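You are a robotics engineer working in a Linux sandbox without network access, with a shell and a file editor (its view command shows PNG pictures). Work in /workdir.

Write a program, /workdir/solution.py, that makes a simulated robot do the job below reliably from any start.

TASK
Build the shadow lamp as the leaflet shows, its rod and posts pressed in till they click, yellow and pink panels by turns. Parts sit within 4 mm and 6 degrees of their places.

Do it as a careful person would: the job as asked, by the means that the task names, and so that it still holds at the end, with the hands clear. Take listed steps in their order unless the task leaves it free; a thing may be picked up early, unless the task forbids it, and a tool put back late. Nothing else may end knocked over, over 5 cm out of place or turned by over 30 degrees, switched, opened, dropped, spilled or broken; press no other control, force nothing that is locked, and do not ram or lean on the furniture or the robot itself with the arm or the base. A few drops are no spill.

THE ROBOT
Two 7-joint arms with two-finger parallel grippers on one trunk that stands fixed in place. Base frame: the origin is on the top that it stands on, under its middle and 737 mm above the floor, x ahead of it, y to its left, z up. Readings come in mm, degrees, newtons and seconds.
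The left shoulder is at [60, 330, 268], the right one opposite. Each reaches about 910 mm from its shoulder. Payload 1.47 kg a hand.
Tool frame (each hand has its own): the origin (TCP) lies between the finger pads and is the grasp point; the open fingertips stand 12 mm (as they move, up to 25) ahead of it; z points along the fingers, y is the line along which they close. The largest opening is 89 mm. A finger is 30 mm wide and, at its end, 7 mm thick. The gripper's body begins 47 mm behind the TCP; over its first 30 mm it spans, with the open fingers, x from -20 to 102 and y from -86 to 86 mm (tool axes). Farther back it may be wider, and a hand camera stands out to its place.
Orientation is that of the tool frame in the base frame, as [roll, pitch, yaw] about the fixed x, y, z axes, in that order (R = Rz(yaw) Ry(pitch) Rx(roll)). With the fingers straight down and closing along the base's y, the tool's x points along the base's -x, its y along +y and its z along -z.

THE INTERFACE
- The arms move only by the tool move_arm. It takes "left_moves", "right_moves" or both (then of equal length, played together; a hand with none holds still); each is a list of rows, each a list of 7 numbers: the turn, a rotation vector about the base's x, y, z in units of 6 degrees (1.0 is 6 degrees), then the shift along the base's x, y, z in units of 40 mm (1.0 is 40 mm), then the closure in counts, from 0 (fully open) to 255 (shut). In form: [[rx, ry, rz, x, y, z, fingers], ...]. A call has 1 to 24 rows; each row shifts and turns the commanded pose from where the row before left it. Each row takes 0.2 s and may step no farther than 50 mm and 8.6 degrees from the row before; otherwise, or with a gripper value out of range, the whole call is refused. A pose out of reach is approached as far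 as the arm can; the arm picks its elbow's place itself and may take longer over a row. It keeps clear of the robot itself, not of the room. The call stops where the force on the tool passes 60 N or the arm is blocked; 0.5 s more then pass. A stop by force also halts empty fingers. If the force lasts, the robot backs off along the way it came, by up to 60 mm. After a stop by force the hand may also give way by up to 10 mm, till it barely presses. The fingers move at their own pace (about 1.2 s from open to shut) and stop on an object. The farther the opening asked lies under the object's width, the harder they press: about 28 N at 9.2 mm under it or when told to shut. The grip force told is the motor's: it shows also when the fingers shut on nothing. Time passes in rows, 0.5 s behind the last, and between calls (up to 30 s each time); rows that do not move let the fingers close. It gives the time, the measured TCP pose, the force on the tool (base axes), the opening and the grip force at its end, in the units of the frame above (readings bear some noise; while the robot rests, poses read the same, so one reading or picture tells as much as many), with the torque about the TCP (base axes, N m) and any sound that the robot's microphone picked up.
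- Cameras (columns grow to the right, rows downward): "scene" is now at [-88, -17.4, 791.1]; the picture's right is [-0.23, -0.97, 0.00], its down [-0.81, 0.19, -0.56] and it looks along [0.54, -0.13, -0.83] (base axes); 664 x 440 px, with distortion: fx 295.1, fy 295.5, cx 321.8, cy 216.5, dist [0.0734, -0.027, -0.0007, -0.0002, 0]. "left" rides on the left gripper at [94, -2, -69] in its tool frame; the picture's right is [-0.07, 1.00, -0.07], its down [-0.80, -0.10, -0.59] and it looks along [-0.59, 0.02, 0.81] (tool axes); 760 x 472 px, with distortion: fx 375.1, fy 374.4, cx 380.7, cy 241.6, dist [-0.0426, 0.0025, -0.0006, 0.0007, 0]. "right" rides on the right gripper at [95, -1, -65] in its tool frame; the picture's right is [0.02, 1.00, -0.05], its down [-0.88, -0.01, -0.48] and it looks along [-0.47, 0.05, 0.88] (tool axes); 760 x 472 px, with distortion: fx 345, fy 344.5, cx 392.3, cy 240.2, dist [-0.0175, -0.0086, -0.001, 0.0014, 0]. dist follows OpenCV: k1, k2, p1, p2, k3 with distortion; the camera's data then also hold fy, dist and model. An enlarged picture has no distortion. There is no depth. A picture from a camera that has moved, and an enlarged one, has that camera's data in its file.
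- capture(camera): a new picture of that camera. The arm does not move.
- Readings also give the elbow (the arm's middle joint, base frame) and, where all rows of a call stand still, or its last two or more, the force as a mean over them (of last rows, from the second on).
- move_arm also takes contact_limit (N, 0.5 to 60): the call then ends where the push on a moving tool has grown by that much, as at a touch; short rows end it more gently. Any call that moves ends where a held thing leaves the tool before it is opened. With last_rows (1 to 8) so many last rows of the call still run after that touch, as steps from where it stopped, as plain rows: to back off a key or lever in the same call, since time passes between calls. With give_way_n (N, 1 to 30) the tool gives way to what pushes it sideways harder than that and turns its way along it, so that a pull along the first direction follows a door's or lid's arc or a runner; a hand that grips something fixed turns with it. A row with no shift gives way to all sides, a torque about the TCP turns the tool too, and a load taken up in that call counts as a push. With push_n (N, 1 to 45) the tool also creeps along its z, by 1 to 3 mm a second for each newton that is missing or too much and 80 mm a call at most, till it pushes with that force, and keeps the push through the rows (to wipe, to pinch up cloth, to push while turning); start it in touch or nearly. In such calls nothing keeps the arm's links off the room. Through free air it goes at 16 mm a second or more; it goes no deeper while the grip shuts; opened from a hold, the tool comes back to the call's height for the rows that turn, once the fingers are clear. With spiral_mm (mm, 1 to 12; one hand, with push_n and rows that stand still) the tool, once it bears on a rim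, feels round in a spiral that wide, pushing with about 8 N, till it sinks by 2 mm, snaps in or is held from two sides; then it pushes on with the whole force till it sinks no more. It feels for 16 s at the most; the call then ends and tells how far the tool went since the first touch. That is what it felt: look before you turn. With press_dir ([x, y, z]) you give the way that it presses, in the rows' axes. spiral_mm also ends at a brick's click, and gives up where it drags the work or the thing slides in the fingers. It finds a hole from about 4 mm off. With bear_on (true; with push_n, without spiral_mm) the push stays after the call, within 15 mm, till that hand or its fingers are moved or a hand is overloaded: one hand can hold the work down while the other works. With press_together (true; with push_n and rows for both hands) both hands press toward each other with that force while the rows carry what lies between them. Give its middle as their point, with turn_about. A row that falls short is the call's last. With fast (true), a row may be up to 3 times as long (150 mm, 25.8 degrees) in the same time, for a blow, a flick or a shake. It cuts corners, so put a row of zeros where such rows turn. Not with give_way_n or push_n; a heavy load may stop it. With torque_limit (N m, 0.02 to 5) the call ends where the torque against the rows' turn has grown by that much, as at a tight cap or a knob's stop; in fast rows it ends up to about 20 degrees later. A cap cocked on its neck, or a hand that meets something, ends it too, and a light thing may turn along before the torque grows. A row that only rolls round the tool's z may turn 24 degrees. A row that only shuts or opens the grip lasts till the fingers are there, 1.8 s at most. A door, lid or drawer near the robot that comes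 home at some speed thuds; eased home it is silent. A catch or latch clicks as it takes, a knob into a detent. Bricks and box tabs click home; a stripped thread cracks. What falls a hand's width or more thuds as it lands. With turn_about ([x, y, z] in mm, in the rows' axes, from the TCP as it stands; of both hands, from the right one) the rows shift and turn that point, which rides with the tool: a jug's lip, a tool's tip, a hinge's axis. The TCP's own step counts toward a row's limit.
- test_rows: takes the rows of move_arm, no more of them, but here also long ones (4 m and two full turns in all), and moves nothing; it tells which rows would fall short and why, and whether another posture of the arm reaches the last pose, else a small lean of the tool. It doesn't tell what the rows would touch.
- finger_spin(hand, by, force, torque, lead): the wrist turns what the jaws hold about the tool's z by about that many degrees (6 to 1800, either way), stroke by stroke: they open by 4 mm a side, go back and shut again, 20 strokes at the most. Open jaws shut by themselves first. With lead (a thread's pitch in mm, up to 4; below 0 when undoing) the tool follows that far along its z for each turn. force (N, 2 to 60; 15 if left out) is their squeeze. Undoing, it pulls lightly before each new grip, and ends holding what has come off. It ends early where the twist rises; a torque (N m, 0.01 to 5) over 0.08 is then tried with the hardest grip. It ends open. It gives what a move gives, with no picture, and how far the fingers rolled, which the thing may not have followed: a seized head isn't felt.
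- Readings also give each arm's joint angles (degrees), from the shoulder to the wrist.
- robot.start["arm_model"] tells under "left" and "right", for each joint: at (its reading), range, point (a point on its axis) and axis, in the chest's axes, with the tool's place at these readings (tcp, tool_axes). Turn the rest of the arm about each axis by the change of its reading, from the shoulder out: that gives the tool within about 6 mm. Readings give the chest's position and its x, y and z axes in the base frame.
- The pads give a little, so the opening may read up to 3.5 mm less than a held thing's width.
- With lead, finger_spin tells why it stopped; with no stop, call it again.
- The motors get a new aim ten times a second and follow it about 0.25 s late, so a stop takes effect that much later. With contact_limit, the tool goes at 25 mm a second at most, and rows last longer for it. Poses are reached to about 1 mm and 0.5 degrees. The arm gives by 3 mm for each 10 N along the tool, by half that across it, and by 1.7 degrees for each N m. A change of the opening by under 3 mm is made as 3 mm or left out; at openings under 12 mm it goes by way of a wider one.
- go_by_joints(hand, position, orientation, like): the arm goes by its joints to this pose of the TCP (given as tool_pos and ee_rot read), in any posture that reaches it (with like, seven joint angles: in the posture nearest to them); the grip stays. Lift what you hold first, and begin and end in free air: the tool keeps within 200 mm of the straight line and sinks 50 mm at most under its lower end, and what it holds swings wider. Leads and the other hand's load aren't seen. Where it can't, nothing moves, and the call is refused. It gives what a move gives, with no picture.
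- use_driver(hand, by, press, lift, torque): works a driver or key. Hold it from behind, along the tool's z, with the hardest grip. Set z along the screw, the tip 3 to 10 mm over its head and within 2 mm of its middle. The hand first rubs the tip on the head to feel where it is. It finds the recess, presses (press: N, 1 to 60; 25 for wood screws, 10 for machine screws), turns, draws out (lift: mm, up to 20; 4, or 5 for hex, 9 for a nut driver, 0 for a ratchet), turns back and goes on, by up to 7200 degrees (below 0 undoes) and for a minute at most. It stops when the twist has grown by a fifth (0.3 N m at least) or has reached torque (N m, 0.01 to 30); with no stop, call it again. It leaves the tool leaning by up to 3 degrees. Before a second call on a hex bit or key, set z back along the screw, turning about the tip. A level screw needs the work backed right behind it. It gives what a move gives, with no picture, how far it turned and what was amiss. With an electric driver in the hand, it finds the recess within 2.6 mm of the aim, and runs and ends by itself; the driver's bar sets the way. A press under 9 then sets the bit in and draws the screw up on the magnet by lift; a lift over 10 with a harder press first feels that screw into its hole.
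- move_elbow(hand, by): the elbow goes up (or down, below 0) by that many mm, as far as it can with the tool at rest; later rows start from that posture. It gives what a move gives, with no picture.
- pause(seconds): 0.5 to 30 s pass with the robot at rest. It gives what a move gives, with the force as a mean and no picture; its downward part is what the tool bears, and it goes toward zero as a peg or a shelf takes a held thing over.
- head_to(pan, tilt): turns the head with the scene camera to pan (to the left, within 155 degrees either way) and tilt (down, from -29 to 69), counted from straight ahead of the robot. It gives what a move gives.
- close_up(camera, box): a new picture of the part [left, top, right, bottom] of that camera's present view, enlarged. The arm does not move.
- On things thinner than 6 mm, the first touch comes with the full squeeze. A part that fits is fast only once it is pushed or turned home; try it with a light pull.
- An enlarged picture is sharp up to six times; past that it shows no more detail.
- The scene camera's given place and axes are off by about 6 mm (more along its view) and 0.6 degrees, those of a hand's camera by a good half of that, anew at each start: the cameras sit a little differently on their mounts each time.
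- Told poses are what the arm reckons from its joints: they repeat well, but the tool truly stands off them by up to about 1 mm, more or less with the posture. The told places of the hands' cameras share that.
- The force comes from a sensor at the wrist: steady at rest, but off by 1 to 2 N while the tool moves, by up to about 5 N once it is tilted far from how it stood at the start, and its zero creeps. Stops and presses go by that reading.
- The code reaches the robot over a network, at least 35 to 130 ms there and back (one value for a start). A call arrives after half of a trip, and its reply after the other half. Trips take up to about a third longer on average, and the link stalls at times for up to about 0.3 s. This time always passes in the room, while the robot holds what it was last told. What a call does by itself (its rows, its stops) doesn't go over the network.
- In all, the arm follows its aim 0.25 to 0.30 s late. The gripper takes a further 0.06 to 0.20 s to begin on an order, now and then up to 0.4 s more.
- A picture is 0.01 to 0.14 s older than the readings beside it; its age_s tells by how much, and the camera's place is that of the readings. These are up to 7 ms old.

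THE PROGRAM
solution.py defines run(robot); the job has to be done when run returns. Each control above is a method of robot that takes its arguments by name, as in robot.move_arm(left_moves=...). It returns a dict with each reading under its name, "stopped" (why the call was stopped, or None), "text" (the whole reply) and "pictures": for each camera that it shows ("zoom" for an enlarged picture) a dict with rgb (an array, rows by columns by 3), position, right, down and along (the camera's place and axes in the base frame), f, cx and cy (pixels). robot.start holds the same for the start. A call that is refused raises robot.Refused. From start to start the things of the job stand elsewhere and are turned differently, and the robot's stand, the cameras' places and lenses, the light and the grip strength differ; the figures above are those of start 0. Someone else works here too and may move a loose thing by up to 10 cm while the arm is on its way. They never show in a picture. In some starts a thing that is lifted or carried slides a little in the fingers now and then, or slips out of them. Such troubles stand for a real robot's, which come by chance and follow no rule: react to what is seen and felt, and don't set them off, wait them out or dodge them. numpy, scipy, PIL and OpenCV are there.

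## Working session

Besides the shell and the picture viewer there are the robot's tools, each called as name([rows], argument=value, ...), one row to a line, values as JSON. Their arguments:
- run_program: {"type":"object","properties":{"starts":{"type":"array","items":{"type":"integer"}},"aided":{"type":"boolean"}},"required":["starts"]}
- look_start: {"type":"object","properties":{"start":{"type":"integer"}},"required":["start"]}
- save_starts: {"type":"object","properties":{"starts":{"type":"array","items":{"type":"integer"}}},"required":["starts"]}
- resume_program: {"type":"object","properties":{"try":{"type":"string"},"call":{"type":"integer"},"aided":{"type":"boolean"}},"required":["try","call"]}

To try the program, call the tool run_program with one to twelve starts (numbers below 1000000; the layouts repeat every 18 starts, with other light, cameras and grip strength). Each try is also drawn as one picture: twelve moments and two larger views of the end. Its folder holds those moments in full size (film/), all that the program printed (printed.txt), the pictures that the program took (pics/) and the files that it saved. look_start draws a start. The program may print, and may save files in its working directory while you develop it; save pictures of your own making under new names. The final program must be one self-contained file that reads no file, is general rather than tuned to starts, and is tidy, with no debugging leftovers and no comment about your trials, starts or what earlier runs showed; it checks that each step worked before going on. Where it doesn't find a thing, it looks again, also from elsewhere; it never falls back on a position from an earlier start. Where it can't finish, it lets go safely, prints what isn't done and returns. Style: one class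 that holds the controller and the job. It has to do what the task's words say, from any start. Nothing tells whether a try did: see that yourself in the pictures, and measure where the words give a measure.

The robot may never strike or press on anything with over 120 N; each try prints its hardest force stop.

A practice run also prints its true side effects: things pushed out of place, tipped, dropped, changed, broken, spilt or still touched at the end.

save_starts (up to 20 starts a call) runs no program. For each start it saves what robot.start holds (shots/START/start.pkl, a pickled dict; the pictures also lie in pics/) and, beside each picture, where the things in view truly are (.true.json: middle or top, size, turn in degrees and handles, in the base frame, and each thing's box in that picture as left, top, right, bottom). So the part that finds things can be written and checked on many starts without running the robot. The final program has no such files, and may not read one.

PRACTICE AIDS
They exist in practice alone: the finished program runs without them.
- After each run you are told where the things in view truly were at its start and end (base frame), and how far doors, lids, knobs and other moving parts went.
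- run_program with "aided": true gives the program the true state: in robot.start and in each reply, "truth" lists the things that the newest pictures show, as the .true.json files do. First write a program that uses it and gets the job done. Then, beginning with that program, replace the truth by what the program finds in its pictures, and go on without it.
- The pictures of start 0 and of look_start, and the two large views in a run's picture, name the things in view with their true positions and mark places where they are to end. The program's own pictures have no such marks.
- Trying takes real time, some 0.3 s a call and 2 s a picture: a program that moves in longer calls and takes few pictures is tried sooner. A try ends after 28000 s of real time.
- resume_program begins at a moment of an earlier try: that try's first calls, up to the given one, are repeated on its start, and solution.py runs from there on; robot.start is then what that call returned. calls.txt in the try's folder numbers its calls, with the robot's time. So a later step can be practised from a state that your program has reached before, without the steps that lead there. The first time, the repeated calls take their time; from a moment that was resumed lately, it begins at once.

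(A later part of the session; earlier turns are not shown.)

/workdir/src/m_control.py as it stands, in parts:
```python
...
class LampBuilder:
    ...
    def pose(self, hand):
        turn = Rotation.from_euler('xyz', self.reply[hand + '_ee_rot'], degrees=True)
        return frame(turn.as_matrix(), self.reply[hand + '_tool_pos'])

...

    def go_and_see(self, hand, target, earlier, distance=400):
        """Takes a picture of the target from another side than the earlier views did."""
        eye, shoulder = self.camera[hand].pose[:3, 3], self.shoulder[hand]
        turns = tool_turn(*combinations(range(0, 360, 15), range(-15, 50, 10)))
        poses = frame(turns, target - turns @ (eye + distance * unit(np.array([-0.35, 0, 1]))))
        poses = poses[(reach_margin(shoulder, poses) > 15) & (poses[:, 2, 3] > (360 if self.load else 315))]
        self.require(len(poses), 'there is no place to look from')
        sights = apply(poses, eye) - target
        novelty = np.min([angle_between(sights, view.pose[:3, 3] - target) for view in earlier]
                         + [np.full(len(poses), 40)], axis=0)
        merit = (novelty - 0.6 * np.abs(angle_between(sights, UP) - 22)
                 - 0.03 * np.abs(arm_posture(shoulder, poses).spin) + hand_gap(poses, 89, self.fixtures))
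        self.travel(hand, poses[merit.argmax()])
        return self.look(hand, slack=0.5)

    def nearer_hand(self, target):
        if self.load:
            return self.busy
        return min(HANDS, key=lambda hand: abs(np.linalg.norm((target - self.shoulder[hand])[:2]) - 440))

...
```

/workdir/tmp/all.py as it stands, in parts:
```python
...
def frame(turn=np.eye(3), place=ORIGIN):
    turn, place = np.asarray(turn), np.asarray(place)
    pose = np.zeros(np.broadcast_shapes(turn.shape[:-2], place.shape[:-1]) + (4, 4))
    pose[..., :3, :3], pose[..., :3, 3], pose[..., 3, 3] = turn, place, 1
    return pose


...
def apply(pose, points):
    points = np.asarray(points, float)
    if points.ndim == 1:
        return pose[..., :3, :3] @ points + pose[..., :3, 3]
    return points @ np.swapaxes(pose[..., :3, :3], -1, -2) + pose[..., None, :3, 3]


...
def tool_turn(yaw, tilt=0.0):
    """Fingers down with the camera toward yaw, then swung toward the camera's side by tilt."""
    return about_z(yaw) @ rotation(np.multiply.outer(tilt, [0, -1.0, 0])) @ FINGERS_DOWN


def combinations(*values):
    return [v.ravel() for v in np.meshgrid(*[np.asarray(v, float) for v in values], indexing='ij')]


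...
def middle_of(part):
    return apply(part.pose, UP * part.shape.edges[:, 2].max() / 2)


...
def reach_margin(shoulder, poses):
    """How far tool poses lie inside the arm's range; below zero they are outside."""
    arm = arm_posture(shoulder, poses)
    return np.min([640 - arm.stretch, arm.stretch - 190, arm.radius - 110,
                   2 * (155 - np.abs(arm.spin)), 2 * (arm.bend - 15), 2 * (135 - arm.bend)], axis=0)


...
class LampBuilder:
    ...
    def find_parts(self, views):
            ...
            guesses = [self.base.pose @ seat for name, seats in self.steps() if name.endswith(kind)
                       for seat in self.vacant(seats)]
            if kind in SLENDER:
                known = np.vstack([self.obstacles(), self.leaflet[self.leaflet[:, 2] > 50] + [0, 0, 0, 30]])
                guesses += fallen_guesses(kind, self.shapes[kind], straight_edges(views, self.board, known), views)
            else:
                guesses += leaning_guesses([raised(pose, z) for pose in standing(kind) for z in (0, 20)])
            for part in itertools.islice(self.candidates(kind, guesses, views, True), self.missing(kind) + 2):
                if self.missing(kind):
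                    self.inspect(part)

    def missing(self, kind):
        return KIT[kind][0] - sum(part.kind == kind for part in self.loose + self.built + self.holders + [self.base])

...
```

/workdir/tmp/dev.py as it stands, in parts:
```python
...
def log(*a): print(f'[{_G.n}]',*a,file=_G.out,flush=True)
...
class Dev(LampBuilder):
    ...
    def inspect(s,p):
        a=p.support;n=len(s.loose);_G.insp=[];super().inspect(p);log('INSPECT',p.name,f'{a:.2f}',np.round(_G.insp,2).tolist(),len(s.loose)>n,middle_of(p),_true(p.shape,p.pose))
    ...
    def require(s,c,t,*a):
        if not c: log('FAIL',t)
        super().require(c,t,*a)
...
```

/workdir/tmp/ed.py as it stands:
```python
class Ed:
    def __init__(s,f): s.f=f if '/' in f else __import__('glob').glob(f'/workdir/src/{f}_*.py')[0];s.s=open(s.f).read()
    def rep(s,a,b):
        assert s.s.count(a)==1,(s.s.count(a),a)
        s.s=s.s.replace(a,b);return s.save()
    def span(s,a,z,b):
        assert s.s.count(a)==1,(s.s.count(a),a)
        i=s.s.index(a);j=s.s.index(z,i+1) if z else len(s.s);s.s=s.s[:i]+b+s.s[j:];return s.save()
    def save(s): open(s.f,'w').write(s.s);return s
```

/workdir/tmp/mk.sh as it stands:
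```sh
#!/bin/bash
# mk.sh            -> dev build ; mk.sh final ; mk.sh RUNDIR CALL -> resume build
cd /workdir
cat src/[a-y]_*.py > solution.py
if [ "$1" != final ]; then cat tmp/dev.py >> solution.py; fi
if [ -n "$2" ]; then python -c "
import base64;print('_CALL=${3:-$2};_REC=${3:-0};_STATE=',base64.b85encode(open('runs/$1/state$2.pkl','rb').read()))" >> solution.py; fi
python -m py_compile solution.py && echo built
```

```bash
cd /workdir && cat src/b_shapes.py src/c_vision.py | tail -n +331
```

```text
    if part.kind == 'roof':
        fits += [attempt(2, 0, turn, [1, 2, 3, 0.5, 0.5, 2], [3, 2]) for turn in range(-25, 31, 5)]
    else:
        fits += [attempt(slide, tilt, 0, [0.3, 0.7, 0.05, 0.3, 0.4, 0.6], [])
                 for slide, tilt in [(s, 0) for s in range(-6, 26, 2)] + [(0, t) for t in (-6, -3, 3, 6)]]
    if best(fits).support < 0.55:
        fits += [attempt(slide, tilt, 0, [1, 3, 0.3, 2, 0.5, 3], [3, 2])
                 for slide in (0, 6, 12, 18) for tilt in range(-24, 25, 6)]
    return likeliest(part.shape, fits, views, others)


def edge_field(image):
    """Edge directions as doubled angles, of length one where an edge is clear."""
    gx, gy = (cv2.Sobel(image, -1, dx, 1 - dx, scale=1 / 8) for dx in (1, 0))
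    xx, yy, xy = (np.einsum('ijk,ijk->ij', a, b) for a, b in ((gx, gx), (gy, gy), (gx, gy)))
    return np.dstack([yy - xx, -2 * xy]) / (xx + yy + 12)[..., None]


def open_to_view(view, points):
    """Pixels of a grid of points, and which of them lie in the picture and clear of the fingers."""
    pixels, coarse = project(view, points), points[::6, ::6]
    covered = hidden(coarse.reshape(-1, 3), view.pose[:3, 3], view.solids, -2).reshape(coarse.shape[:2])
    return pixels, in_picture(view, pixels) & (cv2.resize(np.float32(covered), points.shape[1::-1]) == 0)


def level_edges(views, grid, height):
    """The edges that the views agree on in a level plane over the grid."""
    total, count = 0.0, 1.0
    for view in views:
        pixels, seen = open_to_view(view, grid + UP * height)
        total = total + edge_field(sample(blurred(view, 0.8), pixels)) * seen[..., None]
        count = count + seen[..., None]
    return np.float32(total / count)


def upright_edges(views, grid, radius, low, high):
    """How well the views agree on an upright cylinder's two sides at each point of the grid."""
    total, count = 0.0, 1.0
    for view in views:
        field = edge_field(blurred(view, 0.8))
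        away = (grid - view.pose[:3, 3]) * [1, 1, 0]
        beside = unit(np.cross(away, UP)) * radius
        seen = np.linalg.norm(away, axis=2) > 50
        seen &= open_to_view(view, grid + UP * low)[1] & open_to_view(view, grid + UP * high)[1]
        sides = []
        for side in (-1, 1):
            foot, top = (project(view, (grid + side * beside + UP * z)[seen]) for z in (low, high))
            dx, dy = unit(top - foot).T
            mean = sum(sample(field, foot + t * (top - foot)) for t in np.linspace(0, 1, 10)) / 10
            sides.append(mean[:, 0] * (dx * dx - dy * dy) + mean[:, 1] * 2 * dx * dy)
        score = np.zeros(seen.shape)
        score[seen] = 0.7 * np.min(sides, axis=0) + 0.3 * np.max(sides, axis=0)
        total, count = total + score, count + seen
    return np.float32(total / count)


def top_view(views, grid):
    """The colours that most views see at the grid's points."""
    layers = []
    for view in views:
        pixels, seen = open_to_view(view, grid)
        layers.append(np.where(seen[..., None], sample(blurred(view, 0.8), pixels), np.inf))
    layers = np.sort(layers, axis=0)
    middle = np.take_along_axis(layers, np.isfinite(layers).sum(0, keepdims=True) // 2, axis=0)[0]
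    return np.float32(np.nan_to_num(middle, posinf=0))


def stamped(score, offsets, weights):
    """The weighted mean of a map over offsets (mm) from each of its cells."""
    cells = np.round(offsets[:, :2] / CELL).astype(int)
    half = np.abs(cells).max()
    kernel = np.zeros((2 * half + 1, 2 * half + 1), np.float32)
    np.add.at(kernel, (half + cells[:, 1], half + cells[:, 0]), np.divide(weights, len(cells)))
    return cv2.filter2D(score, -1, kernel, borderType=cv2.BORDER_CONSTANT)


def matched(field, edges, pose):
    """How well level edges at a pose fit an edge field, when shifted to each of its cells."""
    offsets, angles = apply(pose, edges[:, :3]), 2 * np.radians(bearing(edges[:, 3:] @ pose[:3, :3].T))
    return stamped(field[..., 0], offsets, np.cos(angles)) + stamped(field[..., 1], offsets, np.sin(angles))


def peaks(board, grid, poses, maps, count):
    """Poses at the highest peaks of the maps, of which there is one for each pose on the board."""
    maps = np.array(maps)
    top = maps.max(0)
    rows, columns = np.nonzero(top >= cv2.dilate(top, np.ones((5, 5))))
    order = np.argsort(-top[rows, columns])[:count]
    return [frame(board[:3, :3], grid[r, c]) @ poses[maps[:, r, c].argmax()]
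            for r, c in zip(rows[order], columns[order])]


def standing_guesses(kind, shape, size, views, board, grid):
    """Likely poses of the parts of one kind that stand upright on the board."""
    if kind in STICKS:
        radius, top = (4.8, 140) if kind == 'post' else (2.85, 113)
        return peaks(board, grid, [np.eye(4)], [upright_edges(views, grid, radius * size, 40, top * size)], 26)
    height, symmetry, count = dict(base=(23.2, 60, 2), roof=(7.2, 60, 3), drum=(68, 1, 3), ring=(15.4, 1, 2),
                                   holder=(29.3, 1, 18), stand=(18, 180, 60), panel=(136.5, 180, 24))[kind]
    field = level_edges(views, grid, height * size)
    edges = shape.edges[np.abs(shape.edges[:, 2] - height * size) < 2.5]
    poses = frame(about_z(np.arange(0, symmetry, 3)))
    maps = [matched(field, edges, pose) for pose in poses]
    if kind == 'panel':
        sides = upright_edges(views, grid, 0, 25, 130 * size)
        for score, pose in zip(maps, poses):
            a, b = (stamped(sides, apply(pose, [[x * size, 0, 0]]), 1) for x in (-26, 26))
            score += np.minimum(a, b) + (a + b) / 2
    return peaks(board, grid, poses, maps, count)


def white_spots(colours, board, grid):
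    white = cv2.blur(colours.min(2), (15, 15))
    around = np.uint8(np.abs(np.hypot(*np.mgrid[-24:25, -24:25]) - 23) < 1)
    return peaks(board, grid, [np.eye(4)], [white - cv2.dilate(white, around)], 2)


def leaning_guesses(level_guesses):
    """Poses at the guesses: on the board, beside it and leaning on its edge."""
    leans = [twist([*polar(20, a), 0, 0, -5]) for a in range(0, 360, 90)]
    return [pose @ lean for pose in level_guesses
            for lean in [np.eye(4), frame(place=-BOARD_THICKNESS * UP)] + leans]


def edge_rays(view):
    """The sight rays to both ends of each long straight edge in a picture."""
    detector = cv2.createLineSegmentDetector(cv2.LSD_REFINE_STD, 0.8, 0.8, 1.2)
    found = [detector.detect(np.ascontiguousarray(view.image[..., c]))[0] for c in range(3)]
    ends = np.vstack([f.reshape(-1, 2, 2) for f in found if f is not None] + [30 * np.eye(2)[None]])
    ends = ends[np.linalg.norm(ends[:, 1] - ends[:, 0], axis=1) > 28]
    ends = ends[distinct(ends.reshape(-1, 4), 5, 400)]
    flat = cv2.undistortPoints((ends.reshape(-1, 1, 2) - view.centre) / view.focal, np.eye(3), np.array(view.dist))
    return unit(np.c_[flat[:, 0], np.ones(len(flat))] @ view.pose[:3, :3].T).reshape(-1, 2, 3)


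def distinct(rows, radius, count):
    """The indices of the first rows that lie no nearer than the radius to an earlier one of them."""
    left, kept = np.arange(len(rows)), []
    while len(left) and len(kept) < count:
        kept.append(left[0])
        left = left[np.linalg.norm(rows[left] - rows[left[0]], axis=1) > radius]
    return kept


def agreement(views, points, tangents):
    """How well the views' edges run along each row of points."""
    total, count = 0.0, 1.0
    for view in views:
        if 'edges' not in view.blurred:
            view.blurred['edges'] = edge_field(blurred(view, 0.8))
        pixels = project(view, points)
        dx, dy = np.moveaxis(unit(project(view, points + tangents) - pixels), -1, 0)
        field, seen = sample(view.blurred['edges'], pixels), in_picture(view, pixels)
        total = total + (seen * (field[..., 0] * (dx * dx - dy * dy) + field[..., 1] * 2 * dx * dy)).mean(-1)
        count = count + seen.mean(-1)
    return total / count


def straight_edges(views, board, known):
    """Both ends of the straight edges over the table that the views agree on and no known ball covers."""
    rays, lines = [edge_rays(view) for view in views], []
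    for (first, a), (second, b) in itertools.permutations(zip(views, rays), 2):
        eye, other = first.pose[:3, 3], second.pose[:3, 3]
        normals = unit(np.cross(b[:, 0], b[:, 1]))
        slant = np.einsum('iek,jk->ije', a, normals)
        depth = (normals @ (other - eye))[:, None] / np.copysign(np.abs(slant) + 1e-9, slant)
        i, j = np.nonzero(((np.abs(slant) > 0.2) & (depth > 150) & (depth < 560)).all(2))
        ends = eye + depth[i, j, :, None] * a[i]
        chord = b[j, 1] - b[j, 0]
        along = np.einsum('iek,ik->ie', unit(ends - other) - b[j, :1], chord) / (chord ** 2).sum(1)[:, None]
        lines.append(ends[np.diff(along.clip(0, 1))[:, 0] > 0.6 * np.maximum(1, np.diff(along)[:, 0])])
    lines = np.vstack(lines)
    on_board, length = apply(inverse(board), lines), np.linalg.norm(lines[:, 1] - lines[:, 0], axis=1)
    lines = lines[(np.abs(on_board - UP * 80) < [520, 340, 97]).all((1, 2)) & (length > 35) & (length < 165)]
    points = lines[:, :1] + np.linspace(0.05, 0.95, 12)[:, None] * np.diff(lines, axis=1)
    distances, nearest = cKDTree(known[:, :3]).query(points, 2)
    new = (distances < known[nearest, 3] + 5).any(2).mean(1) < 0.6
    lines, points = lines[new], points[new]
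    lines = lines[np.argsort(-agreement(views, points, unit(np.diff(lines, axis=1))))]
    lines = lines[distinct(np.sort(lines, axis=1).reshape(-1, 6), 8, 900)]
    way = unit(np.diff(lines, axis=1))[:, None]
    points = lines.mean(1)[:, None, None] + np.linspace(-200, 200, 80).reshape(20, 4, 1) * way
    goes_on = agreement(views, points, way)
    goes_on = goes_on > 0.45 * goes_on[:, 9:11].mean(1, keepdims=True)
    length = 20 * (goes_on[:, 10:].cumprod(1) + goes_on[:, 9::-1].cumprod(1)).sum(1)
    return lines[length < 200][:300]


def fallen_guesses(kind, shape, lines, views):
    """Likely poses of a part of this kind whose side is one of the straight edges."""
    rows = outline(shape, np.array([0, 400, 60.0]))
    rows = rows[::1 + len(rows) // 90]
    radius = shape.edges[:, 0].max()
    length = shape.edges[shape.edges[:, 0] > 0.95 * radius, 2].max() if kind != 'rod' else shape.edges[:, 2].max()
    poses, scores = [], []
    for a, b in lines:
        near = nearest_views(views, (a + b) / 2, 5)
        spare = max(0, length - np.linalg.norm(b - a))
        slides = np.arange(-2, spare + 5, 3) if kind in STICKS else (0, spare)
        rolls, sides = (range(-80, 81, 10), (-1, 1)) if kind == 'panel' else ((0,), (-1, 1))
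        roll, side, slide = combinations(rolls, sides, slides)
        tries = []
        for foot, head in [(a, b), (b, a)][:1 if kind == 'panel' else 2]:
            z = unit(head - foot)
            x = unit(np.cross(np.mean([view.pose[:3, 3] for view in near], axis=0) - foot, z))
            tries.append(frame(np.c_[x, np.cross(z, x), z] @ about_z(roll), foot)
                         @ frame(place=np.c_[side * radius, 0 * side, -slide]))
        tries = np.vstack(tries)
        score = agreement(near, apply(tries, rows[:, :3]), rows[:, 3:] @ np.swapaxes(tries[:, :3, :3], 1, 2))
        poses.append(tries[score.argmax()])
        scores.append(score.max())
    poses = np.reshape(poses, (-1, 4, 4))[np.argsort(scores)[::-1]]
    return list(poses[distinct(apply(poses, [ORIGIN, UP * length]).reshape(-1, 6), 9, 30)])


def nearest_views(views, point, count):
    views = [view for view in views if in_picture(view, project(view, point))] or views
    return sorted(views, key=lambda view: np.linalg.norm(view.pose[:3, 3] - point))[:count]


def pinkness(panel, views, others):
    """Blue's share against green's on a panel's paper."""
    spots = np.transpose(combinations([-19, 19], [-2.2, 2.2], range(30, 125, 10)))
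    colours = [sample(view.image, project(view, points[in_sight(view, points, others)]))
               for view in views for points in [apply(panel.pose, spots)]
               if abs(unit(apply(inverse(panel.pose), view.pose[:3, 3]))[1]) > 0.15]
    colours = np.vstack(colours + [[100, 100, 70]]) + 1.0
    return np.median(colours[:, 2] / colours[:, 1])


def own_support(part, views, others):
    """How much of a part's outline shows where no other part can account for the edges."""
    votes = [np.zeros(40)]
    for view in nearest_views(views, middle_of(part), 10):
        p = probe(view, part.shape, part.pose, (), 0.6)
        if p:
            votes.append(p.votes[in_sight(view, 3 * p.points - 2 * view.pose[:3, 3], others, -1.5)])
    votes = np.concatenate(votes)
    return np.mean(votes / (votes + 0.12))


def middle_of(part):
    return apply(part.pose, UP * part.shape.edges[:, 2].max() / 2)


def end_for_end(part):
    return part.pose @ twist([180, 0, 0, 0, 0, part.shape.edges[:, 2].max()])


def is_lying(part):
    return part.kind in SLENDER and part.pose[2, 2] < 0.7


def overlap(a, b):
    """Whether part a would be within part b; parts that stand upright don't even touch."""
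    upright = min(a.pose[2, 2], b.pose[2, 2]) > 0.999
    balls = a.shape.balls[a.shape.balls[:, 2] >= upright * np.median(a.shape.balls[:, 2])]
    least = (2 if upright else -4.5) if a.kind in STICKS else (-4 if upright else -6.5)
    return load_gap(a.pose[None], balls, balls_at(b.pose, b.shape.balls))[0] < least


def find_board(view):
    """Where the red base and the wooden board under it roughly are, from the head's picture."""
    cell = 4
    x, y = np.meshgrid(np.arange(0, 1100, cell), np.arange(-700, 700, cell))
    grid = np.dstack([x, y, 0.0 * x + 20])
    hue = chroma(sample(blurred(view, 0.8), project(view, grid)))
    r = np.hypot(*np.mgrid[-30:31, -30:31]) * cell
    disc, band = r < 70, (r > 100) & (r < 120)
    red = cv2.filter2D(np.clip(hue[..., 0] - hue[..., 1], 0.1, 0.35), -1, disc / disc.sum() - band / band.sum())
    row, column = np.unravel_index(red.argmax(), red.shape)
    base = grid[row, column] * [1, 1, 0]
    wood = np.median(hue[np.abs(np.linalg.norm(grid - base, axis=2) - 114) < 12], axis=0)
    wooden = np.float32(np.exp(-0.5 * ((hue - wood) ** 2).sum(2) / 0.04 ** 2))
    boards = []
    for angle in range(0, 180, 2):
        warp = cv2.getRotationMatrix2D((float(column), float(row)), angle, 1)
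        warp[:, 2] += [150 - column, 150 - row]
        cover = cv2.blur(cv2.warpAffine(wooden, warp, (300, 300)), tuple(2 * BOARD // cell))[120:180, 120:180]
        j, i = np.unravel_index(cover.argmax(), cover.shape)
        boards.append((cover.max(), frame(about_z(angle), base) @ frame(place=np.array([i - 30, j - 30, 0]) * cell)))
    return base, max(boards, key=lambda b: b[0])[1]


def best(fits):
    return max(fits, key=lambda found: found.support)
```

```bash
cd /workdir && cat > tmp/t30.py <<'E'
import glob,re,numpy as np
for f in sorted(glob.glob('runs/0[12]*_start*/log.txt')):
    for l in open(f):
        m=re.search(r'fit (sight_part|sight_seat) (\w* ?)sup (\S+) n (\d+) strain (\S+) d \[(.*?)\]',l)
        if m and (float(m[3])<0.45 or np.linalg.norm(np.array(m[6].split(),float)[3:])>4.5): print(f[5:-8],l.strip()[:150])
E
python tmp/t30.py | head -30; ls runs | wc -l
```

```text
017_start11 [106]   fit sight_part post sup 0.26 n 80 strain 3.0 d [-0.3  0.2 -0.   5.3  4.  -0.3] est-true [-5.8 89.   0.1] tilt 0.4/0
017_start5 [236]   fit sight_part post sup 0.40 n 100 strain 1.5 d [ 0.2  0.   0.  -1.6 -2.6 -0.2] est-true [-3.  -2.7 -1.3] tilt 1.0/5
017_start9 [214]   fit sight_part drum sup 0.83 n 168 strain 4.0 d [-0.2 -0.2  0.   6.9 -1.3 -1. ] est-true [-1.1  1.5 -2.7] tilt 0.1/0
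017_start9 [228]   fit sight_part roof sup 0.27 n 388 strain 2.8 d [0.  0.1 1.1 3.1 4.7 0.6] est-true [-7.1 12.8  0.7] tilt 0.1/0
017_start9 [232]   fit sight_part post sup 0.52 n 91 strain 4.3 d [-0.2 -0.1 -0.   9.9 -3.8  0.2] est-true [-0.7  3.   0.4] tilt 0.2/0
017_start9 [249]   fit sight_part panel sup 0.75 n 153 strain 2.5 d [ 0.1 -0.1  0.8  5.   0.1 -0.1] est-true [-0.2  0.4 -0.1] tilt 0.1/0
018_start17 [627]   fit sight_seat base sup 0.41 n 160 strain 2.7 d [ 0.  -0.  -0.3  5.4 -0.1  0. ]
018_start17 [701]   fit sight_seat base sup 0.41 n 158 strain 2.2 d [-0.   0.   0.4  2.7  3.3 -0. ]
018_start5 [645]   fit sight_seat base sup 0.33 n 22 strain 0.4 d [-0.   0.  -0.1  0.   0.  -0.1]
018_start5 [660]   fit sight_seat base sup 0.39 n 19 strain 0.5 d [-0.   0.  -0.2  0.1 -0.5 -0.1]
018_start5 [675]   fit sight_seat base sup 0.40 n 15 strain 0.6 d [ 0.  -0.   0.5  0.2 -0.4  0. ]
018_start6 [565]   fit sight_seat base sup 0.44 n 216 strain 2.2 d [ 0.  -0.  -0.4 -3.7  0.8  0.3]
75
```

```bash
cd /workdir && sed -n 168,183p runs/025_start64/calls.txt | tr '\n' ';'; python tmp/sheet.py 025_64 2 640 174 175 179 183
```

```text
168 254.7 s go_by_joints;169 256.0 s move_arm;170 256.0 s capture;171 285.2 s move_arm;172 285.2 s capture;173 285.3 s close_up;174 286.1 s move_arm;175 289.1 s go_by_joints;176 290.9 s move_arm;177 291.0 s capture;178 291.1 s close_up;179 292.0 s move_arm;180 297.1 s go_by_joints;181 298.9 s move_arm;182 298.9 s capture;183 299.0 s close_up;1
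```

View /workdir/tmp/a.png

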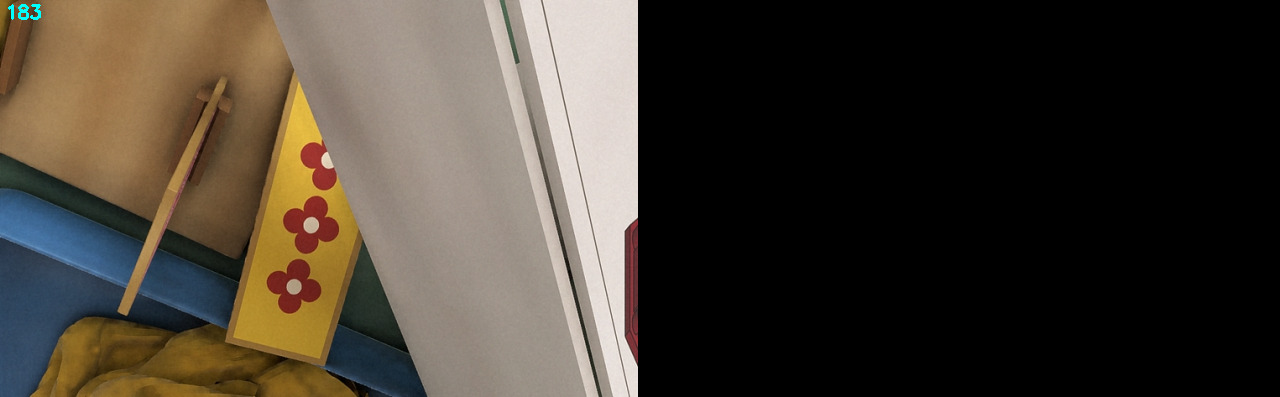

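```bash
cd /workdir && python - <<'E'
exec(open('tmp/ed.py').read())
e=Ed('m')
e.span('    def go_and_see','        novelty =','''    def lookouts(self, hand, target):
        """The tool poses from which the hand's camera sees the target, high above the work."""
        turns = tool_turn(*combinations(range(0, 360, 15), range(-15, 50, 10)))
        poses = frame(turns, target - turns @ (self.camera[hand].pose[:3, 3] + [-132, 0, 378]))
        return poses[(reach_margin(self.shoulder[hand], poses) > 15) & (poses[:, 2, 3] > (360 if self.load else 315))]

    def go_and_see(self, hand, target, earlier):
        """Takes a picture of the target from another side than the earlier views did."""
        poses, shoulder = self.lookouts(hand, target), self.shoulder[hand]
        self.require(len(poses), 'there is no place to look from')
        sights = apply(poses, self.camera[hand].pose[:3, 3]) - target
''')
e=Ed('n')
e.rep("                if self.missing(kind):\n                    self.inspect(part)","                if self.missing(kind) and len(self.lookouts(self.nearer_hand(middle_of(part)), middle_of(part))):\n                    self.inspect(part)")
E
tmp/mk.sh; cp -r src bak/src_029
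```

```text
built
```

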